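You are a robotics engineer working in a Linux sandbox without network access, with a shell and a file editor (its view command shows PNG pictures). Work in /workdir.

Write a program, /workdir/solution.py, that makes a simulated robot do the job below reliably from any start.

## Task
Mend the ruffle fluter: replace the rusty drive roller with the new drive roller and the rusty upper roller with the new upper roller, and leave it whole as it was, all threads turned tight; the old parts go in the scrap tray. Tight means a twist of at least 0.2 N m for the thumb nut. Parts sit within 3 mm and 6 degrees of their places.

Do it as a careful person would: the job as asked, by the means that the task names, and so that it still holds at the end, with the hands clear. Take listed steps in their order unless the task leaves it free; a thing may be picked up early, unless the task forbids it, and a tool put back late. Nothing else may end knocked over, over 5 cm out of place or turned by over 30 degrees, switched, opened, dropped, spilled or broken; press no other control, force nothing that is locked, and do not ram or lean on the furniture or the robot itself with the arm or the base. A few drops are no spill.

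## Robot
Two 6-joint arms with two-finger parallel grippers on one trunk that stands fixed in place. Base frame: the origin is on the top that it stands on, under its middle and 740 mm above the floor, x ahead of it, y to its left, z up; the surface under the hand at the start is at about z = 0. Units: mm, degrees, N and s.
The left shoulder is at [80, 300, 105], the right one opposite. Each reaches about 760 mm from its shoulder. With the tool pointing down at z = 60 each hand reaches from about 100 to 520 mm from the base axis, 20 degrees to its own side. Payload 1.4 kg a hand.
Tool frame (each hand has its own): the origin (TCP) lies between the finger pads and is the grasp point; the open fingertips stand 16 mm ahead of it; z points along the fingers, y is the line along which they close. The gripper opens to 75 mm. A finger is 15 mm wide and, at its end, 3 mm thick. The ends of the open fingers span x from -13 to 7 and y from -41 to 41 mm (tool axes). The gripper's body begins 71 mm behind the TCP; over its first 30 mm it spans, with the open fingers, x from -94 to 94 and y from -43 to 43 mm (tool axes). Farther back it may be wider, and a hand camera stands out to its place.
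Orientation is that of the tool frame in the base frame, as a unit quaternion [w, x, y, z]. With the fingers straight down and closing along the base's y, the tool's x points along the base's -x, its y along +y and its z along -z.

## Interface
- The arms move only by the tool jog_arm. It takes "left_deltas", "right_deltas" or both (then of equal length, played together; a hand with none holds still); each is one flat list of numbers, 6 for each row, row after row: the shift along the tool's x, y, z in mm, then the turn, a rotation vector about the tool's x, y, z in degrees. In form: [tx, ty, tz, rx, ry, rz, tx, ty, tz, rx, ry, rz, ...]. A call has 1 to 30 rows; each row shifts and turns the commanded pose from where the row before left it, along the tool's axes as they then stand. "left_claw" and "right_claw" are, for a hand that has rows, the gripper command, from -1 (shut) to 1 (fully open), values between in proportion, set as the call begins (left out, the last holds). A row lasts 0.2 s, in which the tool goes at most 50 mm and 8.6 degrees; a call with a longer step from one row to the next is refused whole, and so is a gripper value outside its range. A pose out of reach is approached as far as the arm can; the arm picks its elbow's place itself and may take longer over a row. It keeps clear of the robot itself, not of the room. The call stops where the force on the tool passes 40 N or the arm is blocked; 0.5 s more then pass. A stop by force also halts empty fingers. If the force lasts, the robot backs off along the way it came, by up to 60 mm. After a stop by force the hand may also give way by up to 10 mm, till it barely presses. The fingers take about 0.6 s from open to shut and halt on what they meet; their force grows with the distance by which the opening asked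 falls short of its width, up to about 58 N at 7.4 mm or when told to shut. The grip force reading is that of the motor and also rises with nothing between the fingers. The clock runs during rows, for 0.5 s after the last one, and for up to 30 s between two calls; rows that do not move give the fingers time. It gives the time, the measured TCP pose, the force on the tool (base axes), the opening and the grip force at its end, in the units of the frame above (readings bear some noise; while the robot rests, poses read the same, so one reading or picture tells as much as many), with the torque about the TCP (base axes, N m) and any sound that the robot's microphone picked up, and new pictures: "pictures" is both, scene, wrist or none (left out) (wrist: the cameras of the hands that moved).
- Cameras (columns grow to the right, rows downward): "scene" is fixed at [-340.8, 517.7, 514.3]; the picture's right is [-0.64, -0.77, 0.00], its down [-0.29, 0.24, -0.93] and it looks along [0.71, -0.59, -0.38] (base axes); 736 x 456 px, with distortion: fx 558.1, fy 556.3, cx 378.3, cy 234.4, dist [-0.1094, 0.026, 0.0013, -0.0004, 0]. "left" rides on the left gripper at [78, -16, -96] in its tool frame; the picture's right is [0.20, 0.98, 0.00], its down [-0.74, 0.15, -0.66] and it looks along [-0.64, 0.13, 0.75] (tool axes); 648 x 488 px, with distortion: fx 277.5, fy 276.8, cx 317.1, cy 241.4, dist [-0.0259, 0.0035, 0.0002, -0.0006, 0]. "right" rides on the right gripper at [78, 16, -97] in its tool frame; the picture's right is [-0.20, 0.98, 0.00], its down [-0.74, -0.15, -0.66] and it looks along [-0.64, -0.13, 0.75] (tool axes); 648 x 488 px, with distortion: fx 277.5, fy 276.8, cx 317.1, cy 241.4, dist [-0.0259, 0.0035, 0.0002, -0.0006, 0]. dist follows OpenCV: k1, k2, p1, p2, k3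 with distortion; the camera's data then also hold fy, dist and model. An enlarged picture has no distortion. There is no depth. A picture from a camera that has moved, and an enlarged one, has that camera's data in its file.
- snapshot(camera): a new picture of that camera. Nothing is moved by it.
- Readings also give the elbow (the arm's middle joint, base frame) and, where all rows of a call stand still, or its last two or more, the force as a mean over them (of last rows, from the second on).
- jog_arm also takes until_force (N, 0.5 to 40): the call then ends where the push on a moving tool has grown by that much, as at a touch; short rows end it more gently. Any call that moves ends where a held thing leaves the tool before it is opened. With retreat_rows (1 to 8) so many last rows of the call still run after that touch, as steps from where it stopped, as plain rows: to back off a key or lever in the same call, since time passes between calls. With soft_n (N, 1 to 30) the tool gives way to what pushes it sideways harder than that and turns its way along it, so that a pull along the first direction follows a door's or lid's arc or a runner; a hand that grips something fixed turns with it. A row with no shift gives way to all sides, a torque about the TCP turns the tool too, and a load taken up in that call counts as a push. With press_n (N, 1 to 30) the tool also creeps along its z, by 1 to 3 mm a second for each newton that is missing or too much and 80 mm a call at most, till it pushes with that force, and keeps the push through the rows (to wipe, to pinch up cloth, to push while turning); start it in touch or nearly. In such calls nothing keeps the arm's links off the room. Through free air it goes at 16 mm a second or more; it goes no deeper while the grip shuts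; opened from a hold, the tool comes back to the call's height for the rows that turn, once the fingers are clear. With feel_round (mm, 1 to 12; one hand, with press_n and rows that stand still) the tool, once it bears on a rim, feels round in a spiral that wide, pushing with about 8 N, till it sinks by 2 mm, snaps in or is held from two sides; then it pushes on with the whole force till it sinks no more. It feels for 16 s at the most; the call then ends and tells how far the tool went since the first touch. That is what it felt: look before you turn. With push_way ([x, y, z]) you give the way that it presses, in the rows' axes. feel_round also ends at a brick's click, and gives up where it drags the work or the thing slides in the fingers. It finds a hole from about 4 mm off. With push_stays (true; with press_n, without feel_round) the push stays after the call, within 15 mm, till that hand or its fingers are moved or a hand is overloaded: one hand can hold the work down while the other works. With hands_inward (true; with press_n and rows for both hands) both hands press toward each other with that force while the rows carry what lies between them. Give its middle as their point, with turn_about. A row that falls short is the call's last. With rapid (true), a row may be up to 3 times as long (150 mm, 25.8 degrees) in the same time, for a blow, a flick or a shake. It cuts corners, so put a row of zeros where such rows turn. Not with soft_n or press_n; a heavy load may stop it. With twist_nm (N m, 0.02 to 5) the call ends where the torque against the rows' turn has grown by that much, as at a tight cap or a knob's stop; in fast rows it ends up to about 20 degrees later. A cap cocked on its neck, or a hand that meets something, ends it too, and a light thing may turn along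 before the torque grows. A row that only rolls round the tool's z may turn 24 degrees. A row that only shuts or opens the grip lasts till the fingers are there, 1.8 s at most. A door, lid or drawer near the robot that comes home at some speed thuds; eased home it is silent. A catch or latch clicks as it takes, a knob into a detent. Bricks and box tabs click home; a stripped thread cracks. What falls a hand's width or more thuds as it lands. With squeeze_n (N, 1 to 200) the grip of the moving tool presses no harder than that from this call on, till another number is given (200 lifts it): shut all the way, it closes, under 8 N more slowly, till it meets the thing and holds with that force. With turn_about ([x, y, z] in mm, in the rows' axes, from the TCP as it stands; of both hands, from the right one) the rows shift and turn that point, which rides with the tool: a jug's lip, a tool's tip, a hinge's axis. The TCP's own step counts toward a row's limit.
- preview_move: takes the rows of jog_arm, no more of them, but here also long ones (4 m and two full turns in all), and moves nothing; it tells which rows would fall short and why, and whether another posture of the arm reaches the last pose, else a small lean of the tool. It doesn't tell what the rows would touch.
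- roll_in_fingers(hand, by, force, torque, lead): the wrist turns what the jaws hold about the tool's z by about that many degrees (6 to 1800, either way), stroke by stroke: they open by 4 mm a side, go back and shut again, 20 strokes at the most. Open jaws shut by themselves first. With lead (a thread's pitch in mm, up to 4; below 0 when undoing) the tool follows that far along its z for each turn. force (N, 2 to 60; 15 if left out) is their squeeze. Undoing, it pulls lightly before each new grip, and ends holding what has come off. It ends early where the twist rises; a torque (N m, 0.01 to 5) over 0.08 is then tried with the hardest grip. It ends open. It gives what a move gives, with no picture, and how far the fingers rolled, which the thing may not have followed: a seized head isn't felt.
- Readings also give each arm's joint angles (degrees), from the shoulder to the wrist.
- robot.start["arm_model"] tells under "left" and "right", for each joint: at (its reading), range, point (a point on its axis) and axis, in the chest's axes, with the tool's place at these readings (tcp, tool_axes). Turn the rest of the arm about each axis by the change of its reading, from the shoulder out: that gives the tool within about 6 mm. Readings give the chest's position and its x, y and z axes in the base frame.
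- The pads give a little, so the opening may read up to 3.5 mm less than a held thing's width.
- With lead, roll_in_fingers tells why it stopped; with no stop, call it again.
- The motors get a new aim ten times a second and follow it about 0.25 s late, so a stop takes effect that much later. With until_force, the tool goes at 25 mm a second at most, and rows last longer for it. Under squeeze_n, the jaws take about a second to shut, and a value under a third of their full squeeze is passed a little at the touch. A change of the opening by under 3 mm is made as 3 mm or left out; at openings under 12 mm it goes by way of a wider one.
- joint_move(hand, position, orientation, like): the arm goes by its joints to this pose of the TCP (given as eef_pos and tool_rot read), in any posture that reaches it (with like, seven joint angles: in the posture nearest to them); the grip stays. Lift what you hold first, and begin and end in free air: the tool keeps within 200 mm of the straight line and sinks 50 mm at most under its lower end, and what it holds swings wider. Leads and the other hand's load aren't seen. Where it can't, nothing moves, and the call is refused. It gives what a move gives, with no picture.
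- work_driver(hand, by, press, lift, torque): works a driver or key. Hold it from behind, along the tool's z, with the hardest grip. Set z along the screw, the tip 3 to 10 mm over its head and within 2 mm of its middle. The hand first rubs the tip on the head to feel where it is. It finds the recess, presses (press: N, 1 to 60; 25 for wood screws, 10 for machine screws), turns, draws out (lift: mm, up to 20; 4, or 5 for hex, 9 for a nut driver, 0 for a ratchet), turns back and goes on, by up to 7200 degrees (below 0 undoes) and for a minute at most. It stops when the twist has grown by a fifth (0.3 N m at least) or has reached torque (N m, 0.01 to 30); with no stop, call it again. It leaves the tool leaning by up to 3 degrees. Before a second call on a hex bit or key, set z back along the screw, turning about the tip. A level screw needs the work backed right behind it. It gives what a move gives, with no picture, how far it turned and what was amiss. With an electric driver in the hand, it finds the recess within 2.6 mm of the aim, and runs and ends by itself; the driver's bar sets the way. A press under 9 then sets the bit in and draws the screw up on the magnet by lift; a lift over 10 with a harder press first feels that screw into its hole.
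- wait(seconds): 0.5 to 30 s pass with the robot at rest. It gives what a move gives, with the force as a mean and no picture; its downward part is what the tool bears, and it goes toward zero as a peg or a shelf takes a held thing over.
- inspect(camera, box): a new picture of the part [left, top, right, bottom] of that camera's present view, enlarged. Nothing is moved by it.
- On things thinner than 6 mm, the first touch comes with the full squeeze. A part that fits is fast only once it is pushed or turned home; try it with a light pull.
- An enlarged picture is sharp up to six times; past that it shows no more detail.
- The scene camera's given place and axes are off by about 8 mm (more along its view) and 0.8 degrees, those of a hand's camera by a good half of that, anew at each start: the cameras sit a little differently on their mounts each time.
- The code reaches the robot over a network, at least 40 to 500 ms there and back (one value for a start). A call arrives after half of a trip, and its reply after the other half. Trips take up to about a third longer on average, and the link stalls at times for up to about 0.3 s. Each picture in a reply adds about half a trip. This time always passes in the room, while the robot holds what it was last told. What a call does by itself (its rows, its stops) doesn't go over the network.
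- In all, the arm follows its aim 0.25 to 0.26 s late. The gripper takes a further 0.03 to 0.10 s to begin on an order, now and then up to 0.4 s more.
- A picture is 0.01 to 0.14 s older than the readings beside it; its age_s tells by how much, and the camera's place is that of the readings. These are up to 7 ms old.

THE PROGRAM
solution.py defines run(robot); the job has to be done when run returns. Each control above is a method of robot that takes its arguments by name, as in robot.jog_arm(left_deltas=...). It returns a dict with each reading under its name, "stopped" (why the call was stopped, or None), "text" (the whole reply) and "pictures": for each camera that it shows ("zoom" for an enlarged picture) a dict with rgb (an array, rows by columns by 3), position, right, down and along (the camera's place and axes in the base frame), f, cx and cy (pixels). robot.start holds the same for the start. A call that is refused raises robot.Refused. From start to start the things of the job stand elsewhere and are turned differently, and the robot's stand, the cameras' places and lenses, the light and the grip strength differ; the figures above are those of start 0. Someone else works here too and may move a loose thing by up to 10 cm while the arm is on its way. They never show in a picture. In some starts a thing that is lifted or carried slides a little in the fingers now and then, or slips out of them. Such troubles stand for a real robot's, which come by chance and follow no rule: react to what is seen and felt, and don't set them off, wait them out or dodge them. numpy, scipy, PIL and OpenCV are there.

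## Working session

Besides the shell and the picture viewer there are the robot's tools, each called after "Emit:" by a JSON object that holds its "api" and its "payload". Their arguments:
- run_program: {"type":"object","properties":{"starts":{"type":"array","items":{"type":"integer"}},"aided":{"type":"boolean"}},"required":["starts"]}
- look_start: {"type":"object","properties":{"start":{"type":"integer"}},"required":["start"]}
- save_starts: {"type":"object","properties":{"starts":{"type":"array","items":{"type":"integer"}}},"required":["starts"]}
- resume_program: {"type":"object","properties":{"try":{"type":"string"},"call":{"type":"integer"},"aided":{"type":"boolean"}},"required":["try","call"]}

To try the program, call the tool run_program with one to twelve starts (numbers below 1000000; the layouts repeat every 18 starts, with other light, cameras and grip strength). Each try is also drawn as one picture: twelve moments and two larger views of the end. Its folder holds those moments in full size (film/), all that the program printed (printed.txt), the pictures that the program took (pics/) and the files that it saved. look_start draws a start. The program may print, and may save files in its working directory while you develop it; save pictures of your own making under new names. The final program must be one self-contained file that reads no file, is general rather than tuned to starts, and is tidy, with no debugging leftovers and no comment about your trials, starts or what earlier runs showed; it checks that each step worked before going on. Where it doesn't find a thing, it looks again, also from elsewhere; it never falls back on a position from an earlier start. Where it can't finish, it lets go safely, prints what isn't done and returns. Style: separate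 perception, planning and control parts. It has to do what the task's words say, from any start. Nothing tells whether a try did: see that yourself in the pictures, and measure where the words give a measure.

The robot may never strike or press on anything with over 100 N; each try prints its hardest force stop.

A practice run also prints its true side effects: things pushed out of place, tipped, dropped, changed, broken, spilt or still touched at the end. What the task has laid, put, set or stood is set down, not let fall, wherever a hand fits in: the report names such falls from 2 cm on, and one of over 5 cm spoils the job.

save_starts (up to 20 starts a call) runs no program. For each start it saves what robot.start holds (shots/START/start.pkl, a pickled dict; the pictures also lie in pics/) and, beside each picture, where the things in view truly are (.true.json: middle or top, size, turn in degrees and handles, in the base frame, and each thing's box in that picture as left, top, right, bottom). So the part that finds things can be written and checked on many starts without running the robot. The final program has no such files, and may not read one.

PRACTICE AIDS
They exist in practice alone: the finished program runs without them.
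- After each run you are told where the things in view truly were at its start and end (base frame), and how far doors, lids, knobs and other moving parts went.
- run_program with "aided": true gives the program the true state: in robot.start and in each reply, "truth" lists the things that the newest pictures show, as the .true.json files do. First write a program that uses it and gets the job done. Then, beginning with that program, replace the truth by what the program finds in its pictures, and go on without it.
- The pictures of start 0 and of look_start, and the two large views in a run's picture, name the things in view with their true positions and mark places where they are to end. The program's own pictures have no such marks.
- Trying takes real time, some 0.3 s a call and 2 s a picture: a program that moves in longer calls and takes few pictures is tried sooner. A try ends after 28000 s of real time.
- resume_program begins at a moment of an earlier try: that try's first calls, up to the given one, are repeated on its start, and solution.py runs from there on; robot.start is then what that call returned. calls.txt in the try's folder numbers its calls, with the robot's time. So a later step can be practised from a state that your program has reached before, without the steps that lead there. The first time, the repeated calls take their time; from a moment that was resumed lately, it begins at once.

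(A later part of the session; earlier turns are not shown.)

```bash
cd /workdir && ls && wc -l src/*.py && cp -r src src_v5 && cat src/a_geom.py src/b_models.py
```

```text
__pycache__
dev
pics
runs
shots
solution.py
src
src_v0
src_v1
src_v2
src_v3
src_v3b
src_v4
start0
tab.py
  114 src/a_geom.py
  163 src/b_models.py
  318 src/c_vision.py
  210 src/d_scene.py
   96 src/e_kin.py
  201 src/f_eye.py
  193 src/g_plan.py
  199 src/h_arm.py
  423 src/i_job.py
   13 src/z_run.py
 1930 total
"""Mends the ruffle fluter: both rusty rollers go to the scrap tray, the new ones take their places.

Lengths are in mm and angles in degrees. Poses are 4x4 matrices. The bench frame is that of the
bolted-down fluter: origin under its middle, y along the rollers (the knob at -y), z up.
"""
from collections import namedtuple
from contextlib import suppress
from functools import lru_cache, partial
from itertools import islice

import cv2
import numpy as np
from scipy.optimize import least_squares
from scipy.spatial.transform import Rotation


class Trouble(Exception):
    """A step did not work."""


# ================================================================ geometry

def turn(degrees):
    """Rotation matrix of a rotation vector."""
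    return cv2.Rodrigues(np.radians(np.asarray(degrees, float)))[0]


def turn_of(matrix):
    """Rotation vector of a rotation matrix or a pose."""
    return np.degrees(Rotation.from_matrix(matrix[:3, :3]).as_rotvec())


def angle_of(matrix):
    return np.linalg.norm(turn_of(matrix))


def pose(at=(0, 0, 0), rotation=None):
    result = np.eye(4)
    result[:3, 3] = at
    if rotation is not None:
        result[:3, :3] = rotation
    return result


def inverse(p):
    return pose(-p[:3, :3].T @ p[:3, 3], p[:3, :3].T)


def apply(p, points):
    return np.asarray(points, float) @ p[:3, :3].T + p[:3, 3]


def from_twist(twist):
    return pose(twist[:3], turn(twist[3:]))


def twist_of(p):
    return np.r_[p[:3, 3], turn_of(p)]


def adjoint(p):
    """Carries small twists from the frame of a pose to its parent frame."""
    r = p[:3, :3]
    return np.block([[r, np.radians(np.cross(p[:3, 3], r.T).T)], [np.zeros((3, 3)), r]])


def flat(x, y, z=0.0, yaw=0.0):
    return pose((x, y, z), turn((0, 0, yaw)))


def raised(p, height):
    return pose((0, 0, height)) @ p


def yaw_of(p):
    return np.degrees(np.arctan2(-p[0, 1], p[1, 1]))


def unit(vector):
    return vector / (np.linalg.norm(vector, axis=-1, keepdims=True) + 1e-12)


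def angle_between(a, b):
    return np.degrees(np.arccos(np.clip(unit(a) @ unit(b), -1, 1)))


def swing(a, b):
    """The least rotation that brings direction a to direction b."""
    return turn(unit(np.cross(a, b)) * angle_between(a, b))


def grid(*ticks):
    """Rows of all combinations of the given coordinates; the last one changes fastest."""
    return np.stack(np.meshgrid(*ticks, indexing="ij"), -1).reshape(-1, len(ticks)).astype(float)


def box_corners(low, high):
    return grid(*zip(low, high))


def spread(*deviations):
    """Covariance of independent errors."""
    return np.diag(np.square(np.array(deviations, float)))


def hand_down(at, yaw=0.0, lean=0.0, toward=None):
    """Tool pose with the fingers down, leaning so that they point toward an azimuth.

    At yaw 0 the jaws close along y and the camera looks along +x.
    """
    azimuth = np.radians(yaw if toward is None else toward)
    leaning = turn(lean * np.array([np.sin(azimuth), -np.cos(azimuth), 0]))
    return pose(at, leaning @ turn((0, 0, yaw)) @ np.diag([-1.0, 1.0, -1.0]))


# ================================================================ perception: what things look like

COLOURS = {
    "table": (130, 128, 115), "black": (32, 32, 32), "red": (125, 25, 28), "brass": (135, 98, 25),
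    "steel": (175, 175, 170), "rust": (78, 38, 26), "rusty knob": (50, 26, 22),
    "wood": (155, 103, 52), "blue": (38, 75, 125), "mirror": (175, 175, 170),
}
MATERIALS = list(COLOURS)


def shade(rgb):
    """Log brightness and two log chroma channels: steps in them hardly depend on the light."""
    log = np.log(np.asarray(rgb, np.float32) + 12)
    return np.stack([log.mean(-1), 1.5 * (log[..., 0] - log[..., 1]), log[..., 1] - log[..., 2]], -1)


SHADES = shade(list(COLOURS.values()))
DARK = 4.35

Solid = namedtuple("Solid", "round pose half material bevel")


def block(xs, ys, zs, material, bevel=0.5):
    spans = np.array([xs, ys, zs], float)
    return Solid(False, pose(spans.mean(1)), np.ptp(spans, axis=1) / 2, MATERIALS.index(material), bevel)


def peg(x, y, zs, diameter, material):
    """An upright cylinder."""
    half = np.array([diameter, diameter, np.ptp(zs)]) / 2
    return Solid(True, pose((x, y, np.mean(zs))), half, MATERIALS.index(material), 0)


def shaft(ys, diameter, material):
    """A cylinder on the y axis."""
    return peg(0, 0, ys, diameter, material)._replace(pose=pose((0, np.mean(ys), 0), turn((90, 0, 0))))


def placed(solids, where):
    return [solid._replace(pose=where @ solid.pose) for solid in solids]


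def corners_of(solid):
    return apply(solid.pose, box_corners(-solid.half, solid.half))


def bottom_of(solid):
    steepness = np.abs(solid.pose[2, :3])
    if solid.round:
        steepness[:2] = np.hypot(*steepness[:2]), 0
    return solid.pose[2, 3] - steepness @ solid.half


def gaps(points, solids):
    """How far each point is from the nearest solid; below 0 inside one."""
    least = np.full(len(points), np.inf)
    for solid in solids:
        local = np.abs(apply(inverse(solid.pose), points))
        if solid.round:
            local[:, 0], local[:, 1] = np.hypot(local[:, 0], local[:, 1]), 0
        beyond = local - solid.half
        least = np.minimum(least, np.linalg.norm(np.maximum(beyond, 0), axis=1) + np.minimum(beyond.max(1), 0))
    return least


def overlap(solids, others):
    """How deep solids reach into the bench top or into others; thin ones, such as studs, are passed over."""
    bulky = [other for other in others if other.half.min() > 3.5]
    depths = [-bottom_of(solid) for solid in solids]
    for solid in solids:
        radius = solid.half.min()
        core = (solid.half - radius) * (not solid.round, not solid.round, 1)
        depths.append(radius - gaps(apply(solid.pose, grid(*np.linspace(-core, core, 5).T)), bulky).min())
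    return max(depths)


STUDS = {"left": (-21, 74), "right": (21, -74)}
BASE_TOP, POST_TOP, PLATE_TOP, STUD_TOP = 15.5, 89, 95, 107
NUT_HEIGHT = 34


def frame_shape():
    solids = [block((-49.7, 49.7), (-99.7, 99.7), (0, BASE_TOP), "black", 2.5)]
    for end in (-1, 1):
        ys = (61 * end, 85 * end)
        solids += [block((-30, 30), ys, (15, 47), "black"),
                   block((-30, -5.5), ys, (47, POST_TOP), "black"),
                   block((5.5, 30), ys, (47, POST_TOP), "black"),
                   block((-12, 12), (95 * end, 121.8 * end), (0, 6.5), "black"),
                   peg(0, 112 * end, (6.5, 9), 9, "steel")]
    return solids + [peg(x, y, (POST_TOP, STUD_TOP), 6, "steel") for x, y in STUDS.values()]


def yoke_shape():
    """Origin: the middle of the plane that its feet stand on."""
    solids = [block((-7.8, 7.8), (-68, 68), (12.5, 24), "red", 1.5)]
    for end in (-1, 1):
        solids += [block((-30, 30), (61.5 * end, 85 * end), (0, 6), "red"),
                   block((-8, 8), (63 * end, 72 * end), (6, 18), "red", 1)]
    return solids


def nut_shape():
    """Origin: the mouth of its thread."""
    return [peg(0, 0, (0, 24), 13.8, "brass"), peg(0, 0, (24, NUT_HEIGHT), 25.2, "brass")]


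def roller_shape(material, knob):
    """Origin: the middle of the fluted barrel. A steel roller's end faces mirror what lies under them."""
    solids = [shaft((-58.8, 58.8), 27.8, material), shaft((-60.2, 60.2), 24.8, material),
              shaft((60, 84.4), 10, material), shaft((-92 if knob else -84.4, -60), 10, material)]
    if knob:
        solids.append(shaft((-104, -92), 44.5, knob))
    if material == "steel":
        solids += [shaft((60.2 * end, 60.25 * end), 24.9, "mirror") for end in (-1, 1)]
        solids += [shaft((84.95 * end, 85 * end), 8.4, "mirror") for end in (1, -1)[:1 if knob else 2]]
    return solids


def cradle_shape():
    solids = [block((-75, 75), (-100, 100), (0, 8), "wood")]
    for end in (-1, 1):
        ys = (66 * end, 80 * end)
        solids.append(block((-59, 59), ys, (8, 30), "wood"))
        solids += [block((x - 3, x + 3), ys, (30, 37), "wood") for x in (-49, -31, 31, 49)]
    return solids


def tray_shape():
    solids = [block((-108, 108), (-123, 123), (0, 4), "blue")]
    for end in (-1, 1):
        solids += [block((105 * end, 110 * end), (-120, 120), (0, 30), "blue", 1.5),
                   block((-105, 105), (120 * end, 125 * end), (0, 30), "blue", 1.5)]
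    return solids


# The outline of the finger at +y as its camera sees it, with y counted from its pad.
FINGER_OUTLINE = np.array([(7.9, 19.2, -45), (7.3, 6.5, -12.9), (6.7, 2, 14.8), (5.4, -0.2, 15.2),
                           (-4.2, -0.4, 14.8), (-16.5, -0.4, 1), (-36, 0, -22)])
FINGER_HULLS = [np.array([(8, 0, 16), (8, 2.5, 16), (-5, 0, 16), (-5, 2.5, 16), (8, 0, -13), (8, 7, -13),
                          (-30, 0, -13), (-30, 7, -13)]),
                np.array([(8, 0, -13), (8, 7, -13), (-30, 0, -13), (-30, 7, -13), (9, 0, -65), (9, 29, -65),
                          (-94, 0, -55), (-94, 35, -55)])]
GRIPPER_HULL = grid((-94, 8), (-75, 75), (-68, -105))


def on_finger(points, side, opening):
    return (points + (0, opening / 2, 0)) * (1, side, 1)


@lru_cache(None)
def hand_points(opening):
    """Points on the fingers, the gripper's body, the camera and the wrist, in the tool frame."""
    levels, backs, thicknesses = (-60, -45, -13, 16), (-94, -68, -29, -5), (30, 19, 7, 3)
    finger = []
    for z in (16, 11, 5, -3, -13, -24, -36, -48, -60):
        back, thickness = np.interp(z, levels, backs), np.interp(z, levels, thicknesses)
        finger.append(grid(np.linspace(back, 7, 2 + int((7 - back) / 12)), (0, thickness), z))
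    body = grid(np.linspace(-94, 8, 7), np.linspace(-43, 43, 5), (-71, -105))
    camera = grid((35, 65, 95), (-33, 0, 33), (-79, -113))
    wrist = [apply(flat(-44, 0, 0, yaw), grid(30, 0, (-130, -165, -200, -240))) for yaw in range(0, 360, 45)]
    return np.vstack([on_finger(np.vstack(finger), side, opening) for side in (-1, 1)] + [body, camera, *wrist])
```

```bash
cd /workdir && cat src/c_vision.py src/d_scene.py
```

```text
# ================================================================ perception: finding them in pictures

Edges = namedtuple("Edges", "points pixels normals steps")
Match = namedtuple("Match", "pose covariance score count")


def camera_pose(picture):
    axes = np.c_[picture["right"], picture["down"], picture["along"]]
    return pose(picture["position"], Rotation.from_matrix(axes).as_matrix())


class View:
    """A picture without distortion. Points and poses given to it are in the camera's frame."""

    def __init__(self, picture, tint=(0, 0)):
        rgb = np.asarray(picture["rgb"])
        self.size = np.array(rgb.shape[1::-1])
        self.focal = picture["f"]
        self.centre = np.array([picture["cx"], picture["cy"]]) - 0.5
        if picture.get("dist") is not None:
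            given, wanted = (np.array([[self.focal, 0, self.centre[0]], [0, fy, self.centre[1]], [0, 0, 1]])
                             for fy in (picture["fy"], self.focal))
            maps = cv2.initUndistortRectifyMap(given, np.asarray(picture["dist"], float), None, wanted,
                                               rgb.shape[1::-1], cv2.CV_32FC1)
            rgb = cv2.remap(rgb, *maps, cv2.INTER_LINEAR, borderMode=cv2.BORDER_REPLICATE)
        self.rgb, self.tint = rgb, tint
        self.free = np.ones(rgb.shape[:2], np.uint8)
        self._blurred = {}

    def blurred(self, sigma):
        if sigma not in self._blurred:
            self._blurred[sigma] = cv2.GaussianBlur(shade(self.rgb), (0, 0), sigma)
        return self._blurred[sigma]

    def project(self, points):
        return self.focal * points[..., :2] / np.maximum(points[..., 2:], 1) + self.centre

    def rays(self, pixels):
        return np.c_[(pixels - self.centre) / self.focal, np.ones(len(pixels))]

    def shows(self, points):
        pixels = self.project(points)
        inside = (points[:, 2] > 15) & (pixels > 3).all(1) & (pixels < self.size - 4).all(1)
        column, row = np.clip(pixels, 0, self.size - 1).astype(int).T
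        return inside & (self.free[row, column] > 0)

    def blot(self, mask, points):
        """Clears the part of a mask that the hull of the points covers."""
        corners = cv2.convexHull(self.project(points).clip(-1e4, 1e4).astype(np.int32))
        cv2.fillConvexPoly(mask, corners, 0)
        cv2.polylines(mask, [corners], True, 0, int(self.focal / 70))

    def hide_gripper(self, tool, opening):
        for hull in [on_finger(hull, side, opening) for hull in FINGER_HULLS for side in (-1, 1)] + [GRIPPER_HULL]:
            self.blot(self.free, apply(tool, hull))


def sample(image, pixels):
    pixels = pixels.astype(np.float32)
    return cv2.remap(image, pixels[..., 0], pixels[..., 1], cv2.INTER_LINEAR, borderMode=cv2.BORDER_REPLICATE)


def cast(solids, rays, starts=((0, 0, 0),)):
    """For rays, by default from the camera: at what multiple of itself each meets a solid, and which (-1: none)."""
    nearest, hit = np.full(len(rays), np.inf), np.full(len(rays), -1)
    for index, solid in enumerate(solids):
        eye, way = apply(inverse(solid.pose), starts), rays @ solid.pose[:3, :3] + 1e-12
        low, high = (-solid.half - eye) / way, (solid.half - eye) / way
        enter, leave = np.minimum(low, high).max(1), np.maximum(low, high).min(1)
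        if solid.round:
            a, b, c = ((u[:, :2] * v[:, :2]).sum(1) for u, v in ((way, way), (way, eye), (eye, eye)))
            root = np.sqrt(np.maximum(b * b - a * (c - solid.half[0] ** 2), 0))
            enter, leave = np.maximum(enter, (-b - root) / a), np.minimum(leave, (-b + root) / a)
        closer = (enter < leave) & (enter > 0) & (enter < nearest)
        nearest[closer], hit[closer] = enter[closer], index
    return nearest, hit


def materials_hit(solids, hit):
    return np.array([solid.material for solid in solids] + [MATERIALS.index("table")])[hit]


def materials_seen(solids, rays, depth, hit):
    """What shows where cast rays end: the material there, or that which a mirror shows."""
    seen = materials_hit(solids, hit)
    dull = [solid for solid in solids if MATERIALS[solid.material] not in ("steel", "mirror")]
    mirrored = seen == MATERIALS.index("mirror")
    if mirrored.any():
        rays, normals = rays[mirrored], np.array([solids[index].pose[:3, 2] for index in hit[mirrored]])
        bounced = rays - 2 * normals * (rays * normals).sum(1, keepdims=True)
        seen[mirrored] = materials_hit(dull, cast(dull, bounced, rays * depth[mirrored, None])[1])
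    return seen


def outline(solid, spacing):
    """Rows of (point on a contour of the solid, its tangent, the shift that its bevel causes)."""
    eye, half = inverse(solid.pose)[:3, 3], solid.half
    pieces = [np.zeros((0, 9))]

    def add_line(middle, axis, shift):
        count = max(2, int(2 * half[axis] / spacing))
        rows = np.tile(np.r_[middle, np.eye(3)[axis], shift], (count, 1))
        rows[:, axis] = ((np.arange(count) + 0.5) / count * 2 - 1) * (half[axis] - solid.bevel)
        pieces.append(rows)

    if solid.round:
        angles = np.linspace(0, 2 * np.pi, max(20, int(2 * np.pi * half[0] / spacing)), endpoint=False)
        cos, sin, zero = np.cos(angles), np.sin(angles), 0 * angles
        opening = np.arccos(min(1, half[0] / np.hypot(eye[0], eye[1])))
        for side in (-1, 1):
            pieces.append(np.c_[np.c_[cos, sin, side + zero] * half, -sin, cos, zero, zero, zero, zero])
            angle = np.arctan2(eye[1], eye[0]) + side * opening
            add_line(half * (np.cos(angle), np.sin(angle), 0), 2, np.zeros(3))
    else:
        for axis in range(3):
            for signs in ((-1, -1), (-1, 1), (1, -1), (1, 1)):
                corner = np.insert(np.array(signs, float), axis, 0)
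                if (corner * eye > half).sum() == 1:
                    out = unit(np.cross(np.eye(3)[axis], corner * half - eye))
                    out *= np.sign(out @ corner)
                    add_line(corner * half, axis, out * solid.bevel * (1 - out @ corner))
    rows = np.vstack(pieces).reshape(-1, 3, 3) @ solid.pose[:3, :3].T
    rows[:, 0] += solid.pose[:3, 3]
    return rows


def normals_at(view, points, tangents):
    along = unit(view.project(points + 0.01 * tangents) - view.project(points))
    return np.c_[along[:, 1], -along[:, 0]]


def visible_edges(view, solids, others, spacing=2.0):
    """The contours of the solids that part two materials in this view, with the step in shade to expect."""
    outlines = [outline(solid, spacing) for solid in solids]
    owner = np.concatenate([np.full(len(rows), index) for index, rows in enumerate(outlines)])
    rows = np.vstack(outlines)
    shown = view.shows(rows[:, 0])
    owner, (points, tangents, shifts) = owner[shown], rows[shown].transpose(1, 0, 2)
    pixels, normals = view.project(points), normals_at(view, points, tangents)
    aside = normals * view.focal / points[:, 2:]
    everything = solids + others
    rays = np.vstack([points, view.rays(pixels - aside), view.rays(pixels + aside)])
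    depth, hit = cast(everything, rays)
    before, after = materials_seen(everything, rays, depth, hit).reshape(3, -1)[1:]
    in_front = depth[:len(points)] > 1 - 0.4 / points[:, 2]
    keep = in_front & (before != after) & (hit.reshape(3, -1)[1:] == owner).any(0)
    points = (points + shifts)[keep]
    return Edges(points, view.project(points), normals[keep], (SHADES[after] - SHADES[before])[keep])


def finger_edges(view, tool, opening):
    starts, ways = FINGER_OUTLINE[:-1], np.diff(FINGER_OUTLINE, axis=0)
    counts = np.maximum(3, np.linalg.norm(ways, axis=1) // 1.5).astype(int)
    line = np.vstack([start + way * ((np.arange(count) + 0.5) / count)[:, None]
                      for start, way, count in zip(starts, ways, counts)])
    points = apply(tool, np.vstack([on_finger(line, side, opening) for side in (-1, 1)]))
    tangents = np.vstack([np.repeat(ways, counts, 0) * (-side, -1, -side) for side in (-1, 1)]) @ tool[:3, :3].T
    shown = view.shows(points)
    points, tangents = points[shown], tangents[shown]
    steps = np.tile(SHADES[0] - SHADES[1], (len(points), 1))
    return Edges(points, view.project(points), normals_at(view, points, tangents), steps)


def edge_strength(gradients, steps, sigma):
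    """How well the gradients (per pixel, across each edge) agree with the expected steps: 0 to 1."""
    along = np.einsum("nkc,nc->nk", gradients, unit(steps))
    agreement = np.clip(along / (np.linalg.norm(gradients, axis=2) + 1e-6), 0, 1)
    return along * agreement ** 2 * 5 * np.hypot(sigma, 1) / np.linalg.norm(steps, axis=1)[:, None]


def edge_candidates(view, edges, reach):
    """Offsets (in pixels, along the normals) and weights of the steps found near each expected edge."""
    sigma = 1 if reach < 14 else 2
    offsets = np.arange(-reach - 2, reach + 3)
    line = sample(view.blurred(sigma), edges.pixels[:, None] + offsets[:, None] * edges.normals[:, None])
    strength = edge_strength((line[:, 2:] - line[:, :-2]) / 2, edges.steps, sigma)
    left, middle, right = strength[:, :-2], strength[:, 1:-1], strength[:, 2:]
    peak = (middle > left) & (middle >= right) & (middle > 0.15)
    fraction = np.where(peak, 0.5 * (left - right) / np.minimum(left + right - 2 * middle, -1e-9), 0)
    return offsets[2:-2] + fraction, np.where(peak, np.tanh(middle), 0)


def best_shift(view, edges_at, guess, reach):
    """Slides the outline across the picture, by up to reach mm, to where it meets the most edges."""
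    edges = edges_at(guess)
    if len(edges.points) < 12:
        return guess, 0.0
    edges = Edges(*(field[::1 + len(field) // 250] for field in edges))
    scale = view.focal / np.median(edges.points[:, 2])
    sigma = max(1, round(scale * max(0.6, reach / 30)))
    ticks = np.arange(0, reach * scale + sigma, 1.5 * sigma)
    shifts = grid(*[np.r_[-ticks[:0:-1], ticks]] * 2)
    pixels = edges.pixels[:, None] + shifts
    across = sigma * edges.normals[:, None]
    gradients = (sample(view.blurred(sigma), pixels + across) - sample(view.blurred(sigma), pixels - across))
    scores = np.tanh(edge_strength(gradients / (2 * sigma), edges.steps, sigma)).mean(0)
    best = (scores * (1 - 0.1 * (shifts ** 2).sum(1) / (reach * scale) ** 2)).argmax()
    middle = edges.pixels.mean(0)
    return pose(rotation=swing(*view.rays(np.array([middle, middle + shifts[best]])))) @ guess, scores[best]


def refine(view, edges_at, start, prior, covariance, reaches):
    """Moves a pose till its edges lie on those of the picture, holding it to the prior as the covariance says."""
    stiffness, current = np.linalg.inv(covariance), start
    for reach in reaches:
        edges = edges_at(current)
        points, rows = edges.points, np.arange(len(edges.points))
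        if len(points) < 12:
            return Match(prior, covariance, 0.0, len(points))
        scale = view.focal / np.median(points[:, 2])
        span = int(max(3, reach * scale))
        offsets, weights = edge_candidates(view, edges, span)
        slope = np.c_[edges.normals, -(edges.normals * points[:, :2]).sum(1) / points[:, 2]]
        slope = slope * view.focal / points[:, 2:] @ current[:3, :3]
        jacobian = np.c_[slope, np.radians(np.cross(apply(inverse(current), points), slope))]
        drift, step = twist_of(inverse(prior) @ current), np.zeros(6)
        for width in np.geomspace(0.7 * span, max(1, 0.25 * span), 6):
            support = weights / (1 + ((offsets - (jacobian @ step)[:, None]) / width) ** 2) ** 2
            chosen = rows, support.argmax(1)
            weighted = jacobian.T * support[chosen] / (width ** 2 + (0.5 * scale) ** 2)
            information = weighted @ jacobian + stiffness
            step = np.linalg.solve(information, weighted @ offsets[chosen] - stiffness @ drift)
        current = current @ from_twist(step)
    agrees = (weights[chosen] > 0.2) & (np.abs(offsets[chosen] - jacobian @ step) < max(1.2, 0.7 * scale))
    return Match(current, np.linalg.inv(information), agrees.mean(), len(points))


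def match(view, edges_at, prior, covariance):
    """The pose near the prior that explains the picture best; a doubtful prior is tried from several starts."""
    points = edges_at(prior).points
    if len(points) < 12:
        return Match(prior, covariance, 0.0, len(points))
    lever = adjoint(inverse(pose(points.mean(0))) @ prior)[:2]
    doubt = np.sqrt(np.trace(lever @ covariance @ lever.T))
    reaches = (7, 5, 3, 2, 1.2) if doubt > 4 else (3.5, 2, 1.2)
    best = refine(view, edges_at, prior, prior, covariance, reaches)
    draws = np.random.default_rng(0).multivariate_normal(np.zeros(6), covariance, 6 if doubt > 4 else 2)
    for draw in [np.zeros(6), *draws]:
        if best.score > 0.88:
            break
        start = best_shift(view, edges_at, prior @ from_twist(draw), min(45, 2 + 3 * doubt))[0]
        found = refine(view, edges_at, start, prior, covariance, reaches)
        if found.score > best.score + 0.02:
            best = found
    return best


def edges_of(view, solids, others=()):
    return lambda where: visible_edges(view, placed(solids, where), list(others))


def tint_of(view):
    """The camera's colour cast, from what the view shows of the grey bench top."""
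    shades = view.blurred(1)
    plain = (np.linalg.norm(shades[..., 1:], axis=2) < 0.6) & (shades[..., 0] > DARK) & (view.free > 0)
    return np.median(shades[plain], axis=0)[1:] - SHADES[0, 1:] if plain.sum() > 500 else np.zeros(2)


def colour_mask(view, material, distance, rivals):
    """The pixels that look more like a material, seen from about a distance, than like its rivals.

    Black is told by its darkness, steel by its grey streaks, everything else by its hue.
    """
    brightness, hues = view.blurred(1)[..., 0], view.blurred(1)[..., 1:] - view.tint
    if material == "black":
        return brightness < DARK
    if material == "steel":
        wide, narrow = (np.ones((int(width * view.focal / distance) | 1,) * 2, np.uint8) for width in (12, 8))
        streaks = cv2.morphologyEx(view.blurred(0.6)[..., 0], cv2.MORPH_TOPHAT, wide) > 0.15
        grey = (np.linalg.norm(hues - SHADES[0, 1:], axis=2) < 0.25) & (brightness > DARK)
        return cv2.morphologyEx((streaks & grey).astype(np.uint8), cv2.MORPH_CLOSE, narrow) > 0
    names = [material] + [name for name in rivals if not name.startswith(material)]
    return np.linalg.norm(hues[..., None, :] - SHADES[list(map(MATERIALS.index, names)), 1:], axis=3).argmin(2) == 0


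def coverage(view, solids, others):
    """What share of the solids is in view, and what share of that has its colour; each for the worst material."""
    corners = np.vstack([corners_of(solid) for solid in solids])
    outer, distance = view.project(corners).clip(-view.size, 2 * view.size), np.linalg.norm(corners.mean(0))
    pixels = grid(*np.linspace(outer.min(0), outer.max(0), 70).T)
    rays = view.rays(pixels)
    own = materials_hit(solids, cast(solids, rays)[1])
    shown = view.shows(distance * rays) & (cast(solids + others, rays)[1] < len(solids))
    column, row = np.clip(pixels, 0, view.size - 1).astype(int).T
    shares = [(1.0, 1.0)]
    for material in {MATERIALS[solid.material] for solid in solids} - {"mirror"}:
        expected = own == MATERIALS.index(material)
        coloured = colour_mask(view, material, distance, ["table"])[row, column][expected & shown]
        shares.append((len(coloured) / (expected.sum() + 1), coloured.mean() if len(coloured) > 15 else 1))
    return np.min(shares, axis=0)


def on_level(view, camera, pixels, height):
    """The bench points at a height that pixels show."""
    rays = view.rays(pixels) @ camera[:3, :3].T
    return camera[:3, 3] + rays * (height - camera[2, 3]) / np.minimum(rays[:, 2:], -1e-3)


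def footprint(points):
    """The middle and the direction of the least rectangle round level points, as a pose on the bench top."""
    middle, (width, length), yaw = cv2.minAreaRect(points[:, :2].astype(np.float32))
    return flat(*middle, 0, (yaw + 90 * (width > length) + 90) % 180 - 90)


def patches(view, camera, material, area, known=()):
    """Outlines of the patches of a material that no known solid explains; the nearest in area comes first."""
    distances = np.linalg.norm(on_level(view, camera, grid(*map(np.arange, view.size)), 0) - camera[:3, 3], axis=1)
    mask = view.free * (colour_mask(view, material, camera[2, 3], MATERIALS) & (distances.reshape(view.size).T < 650))
    for solid in placed(known, inverse(camera)):
        if MATERIALS[solid.material].startswith(material) and view.shows(corners_of(solid)).any():
            view.blot(mask, corners_of(solid))
    mask = cv2.morphologyEx(mask, cv2.MORPH_OPEN, np.ones((4, 4), np.uint8))
    mask = cv2.morphologyEx(mask, cv2.MORPH_CLOSE, np.ones((9, 9), np.uint8))
    outlines = [contour[:, 0] for contour in cv2.findContours(mask, cv2.RETR_EXTERNAL, cv2.CHAIN_APPROX_SIMPLE)[0]]
    shares = np.array([cv2.contourArea(on_level(view, camera, pixels, 20)[:, :2].astype(np.float32)) / area
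                       for pixels in outlines])
    return [outlines[index] for index in np.argsort(np.abs(np.log(shares + 1e-6))) if 0.15 < shares[index] < 5]

# ================================================================ perception: the things of the job

HALF_TURN = flat(0, 0, 0, 180)
COMPASS = range(0, 360, 45)
GOOD_FIT = 0.5


class Thing:
    """Something on the bench and where it is believed to be (None: not seen yet).

    While it is lost, its clue is the pose to begin looking at. It is askew if it was found propped on something,
    and jammed if it did not sit right when it was fitted.
    """
    material, area, good_fit = "black", 20000, GOOD_FIT

    def __init__(self, name, solids, home=None):
        self.name, self.solids, self.home = name, solids, home
        corners = np.vstack([corners_of(solid) for solid in solids])
        self.low, self.high = corners.min(0), corners.max(0)
        self.middle, self.size = (self.low + self.high) / 2, np.linalg.norm(self.high - self.low)
        self.holder, self.grip, self.last_rest = None, None, home
        self.clue, self.askew, self.jammed = None, False, False

    @property
    def pose(self):
        return self.holder.tool @ self.grip if self.holder else self.last_rest

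    @property
    def centre(self):
        return apply(self.pose, self.middle)

    def put(self, where):
        self.holder, self.grip, self.last_rest, self.clue = None, None, where, None

    def lose(self):
        self.clue, self.holder, self.grip = self.pose, None, None

    def corners(self, margin=0, where=None):
        return apply(self.pose if where is None else where, box_corners(self.low - margin, self.high + margin))

    def covers(self, point, margin=0):
        """Whether a point is straight over or under it."""
        local = apply(inverse(self.pose), point)
        return (np.abs(local - self.middle) < (self.high - self.low) / 2 + margin)[:2].all()

    def twins(self, where):
        """The poses that look the same."""
        return [where, where @ HALF_TURN]

    def misfit(self, goal):
        """How far it is from a pose: mm and degrees."""
        offset = min((inverse(twin) @ self.pose for twin in self.twins(goal)), key=angle_of)
        return np.linalg.norm(offset[:3, 3]), angle_of(offset)

    def is_at(self, goal, shift, degrees):
        return np.less(self.misfit(goal), (shift, degrees)).all()

    def resting(self, yaw=0.0, tilt=(0, 0, 0)):
        """Its pose, so turned, when it rests on the bench with its middle over the origin."""
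        where = flat(0, 0, 0, yaw) @ pose(rotation=turn(tilt)) @ pose(-self.middle)
        return raised(where, -min(bottom_of(solid) for solid in placed(self.solids, where)))

    def ways_to_lie(self):
        """How it may be found, if a patch of its colour runs along y."""
        return [self.resting()]

    def ways_to_leave(self):
        """How it may be set down for a change of grip."""
        return [flat(0, 0, 0, yaw) @ self.ways_to_lie()[0] for yaw in COMPASS]


class Stand(Thing):
    """Something that parts lie in."""

    def __init__(self, name, solids, material, area):
        super().__init__(name, solids)
        self.material, self.area = material, area

    def ways_to_lie(self):
        return [self.resting(0), self.resting(90)]


class Yoke(Thing):
    """Parts tell their widths to grip, their entry (the way down from first touch to home) and the play in that."""
    material, area = "red", 5000
    widths, entry, play = (16,), STUD_TOP - POST_TOP, 4

    def __init__(self):
        super().__init__("yoke", yoke_shape(), flat(0, 0, POST_TOP))

    def grasps(self):
        """Tool poses that take it, in its own frame; the best come first."""
        return [hand_down((0, 0, 18.5), 90, lean) @ pose((0, 0, -6)) for lean in (5, 10, 15, 20, 25, -5, -15)]


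class Nut(Thing):
    material, area = "brass", 750
    widths, entry, play = (25.5, 13), STUD_TOP - PLATE_TOP, 3.5
    LEANING, LYING, TOPPLING = 38, 75, 115

    def __init__(self, side):
        super().__init__(side + " thumb nut", nut_shape(), flat(*STUDS[side], PLATE_TOP))

    def twins(self, where):
        return [where @ flat(0, 0, 0, yaw) for yaw in range(0, 360, 15)]

    def misfit(self, goal):
        return np.linalg.norm(self.pose[:3, 3] - goal[:3, 3]), angle_between(self.pose[:3, 2], goal[:3, 2])

    def ways_to_lie(self):
        return [self.resting(), self.resting(0, (0, 180, 0)), *self._tilted(self.LYING, self.LEANING)]

    def ways_to_leave(self):
        return [self.resting(), *self._tilted(self.LYING, self.TOPPLING)]

    def _tilted(self, *tilts):
        return [self.resting(yaw, (0, tilt, 0)) for tilt in tilts for yaw in COMPASS]

    def grasps(self):
        """Grasps from above, for turning it; then slanted ones on its head and its stem, for standing it up."""
        straight = [hand_down((0, 0, 29), 0, lean) @ pose((-0.5, 0, -11.5)) for lean in (3, 6, 9, 12, 15, 20)]
        slants = [(29, lean) for lean in (42, -30, 47, 36, -35, 60, -60, 75, -75, 90, -90)]
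        slants += [(8, lean) for lean in (-140, 155, -150, 148, -135, 165, -165)]
        return straight + [pose((0, 0, z), turn((0, -lean, 0))) @ hand_down((0, 0, 8)) for z, lean in slants]


class Roller(Thing):
    area, widths, play = 4500, (28,), 5.5

    def __init__(self, rusty, drive):
        self.material, self.drive = "rust" if rusty else "steel", drive
        knob = ("rusty knob" if rusty else "black") if drive else None
        name = ("rusty " if rusty else "new ") + ("drive roller" if drive else "upper roller")
        super().__init__(name, roller_shape(self.material, knob), flat(0, 0, 52 if drive else 80))
        self.entry = POST_TOP + self.widths[0] / 2 - self.home[2, 3]
        if not rusty:
            self.good_fit = 0.33
            self.put(None)

    def twins(self, where):
        return [where] if self.drive else [where, where @ HALF_TURN]

    def misfit(self, goal):
        tilt = min(angle_between(self.pose[:3, 1], twin[:3, 1]) for twin in self.twins(goal))
        return np.linalg.norm(self.pose[:3, 3] - goal[:3, 3]), tilt

    def ways_to_lie(self):
        """The knob props up one end of a drive roller."""
        return [self.resting(yaw, (-3.4, 0, 0)) for yaw in (0, 180)] if self.drive else [self.resting()]

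    def grasps(self):
        return [hand_down((0, shift, 0), yaw, lean) @ pose((0, 0, -6))
                for shift in (0, -20, 20) for lean in (10, 14, 18, 22, 3) for yaw in (90, -90)]


class Scene:
    def __init__(self):
        self.frame = Thing("frame", frame_shape(), np.eye(4))
        self.tray = Stand("scrap tray", tray_shape(), "blue", 55000)
        self.cradle = Stand("cradle", cradle_shape(), "wood", 25000)
        self.yoke, self.nuts = Yoke(), [Nut(side) for side in STUDS]
        self.rusty_drive, self.rusty_upper = Roller(True, True), Roller(True, False)
        self.new_drive, self.new_upper = Roller(False, True), Roller(False, False)
        self.things = [self.frame, self.tray, self.cradle, self.yoke, *self.nuts,
                       self.rusty_drive, self.rusty_upper, self.new_drive, self.new_upper]

    def known(self):
        return [thing for thing in self.things if thing.pose is not None and thing.clue is None]

    def fluter(self):
        """The frame and the parts that sit in it."""
        return [thing for thing in self.known()
                if thing.home is not None and not thing.holder and thing.is_at(thing.home, 8, 5)]

    def stand_of(self, part):
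        """The tray or the cradle, if a part last lay in it."""
        for stand in (self.tray, self.cradle):
            if stand.pose is not None and part.last_rest is not None and part is not stand:
                if stand.covers(apply(part.last_rest, part.middle)):
                    return stand
        return None

    def haunts(self, thing):
        """Poses in which a lost thing is likely to be, in groups that one picture can show."""
        groups = [[where] for where in (thing.last_rest, thing.clue, thing.home) if where is not None]
        if thing in (self.new_drive, self.new_upper):
            groups += [[self.cradle.pose @ flat(x, 0, 35, yaw) for yaw in (0, 180)[:1 + thing.drive]] for x in (-40, 40)]
        return groups

    def supports(self):
        """What a part may come to lie on, and how high above the foot of that."""
        levels = ((self.frame, BASE_TOP), (self.frame, POST_TOP), (self.yoke, 14), (self.tray, 4), (self.cradle, 8),
                  (self.cradle, 25))
        return [(thing, height) for thing, height in levels if thing in self.known()]

    def update(self, thing, where):
        """Notes where a thing rests; what lies in it has moved along."""
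        for part in self.things:
            if self.stand_of(part) is thing and not part.holder:
                motions = [twin @ inverse(thing.pose) for twin in thing.twins(where)]
                part.last_rest = min(motions, key=angle_of) @ part.last_rest
        thing.put(where)

    def solids(self, things):
        return [solid for thing in things for solid in placed(thing.solids, thing.pose)]

    def solids_besides(self, things):
        return self.solids([thing for thing in self.known() if thing not in things])
```

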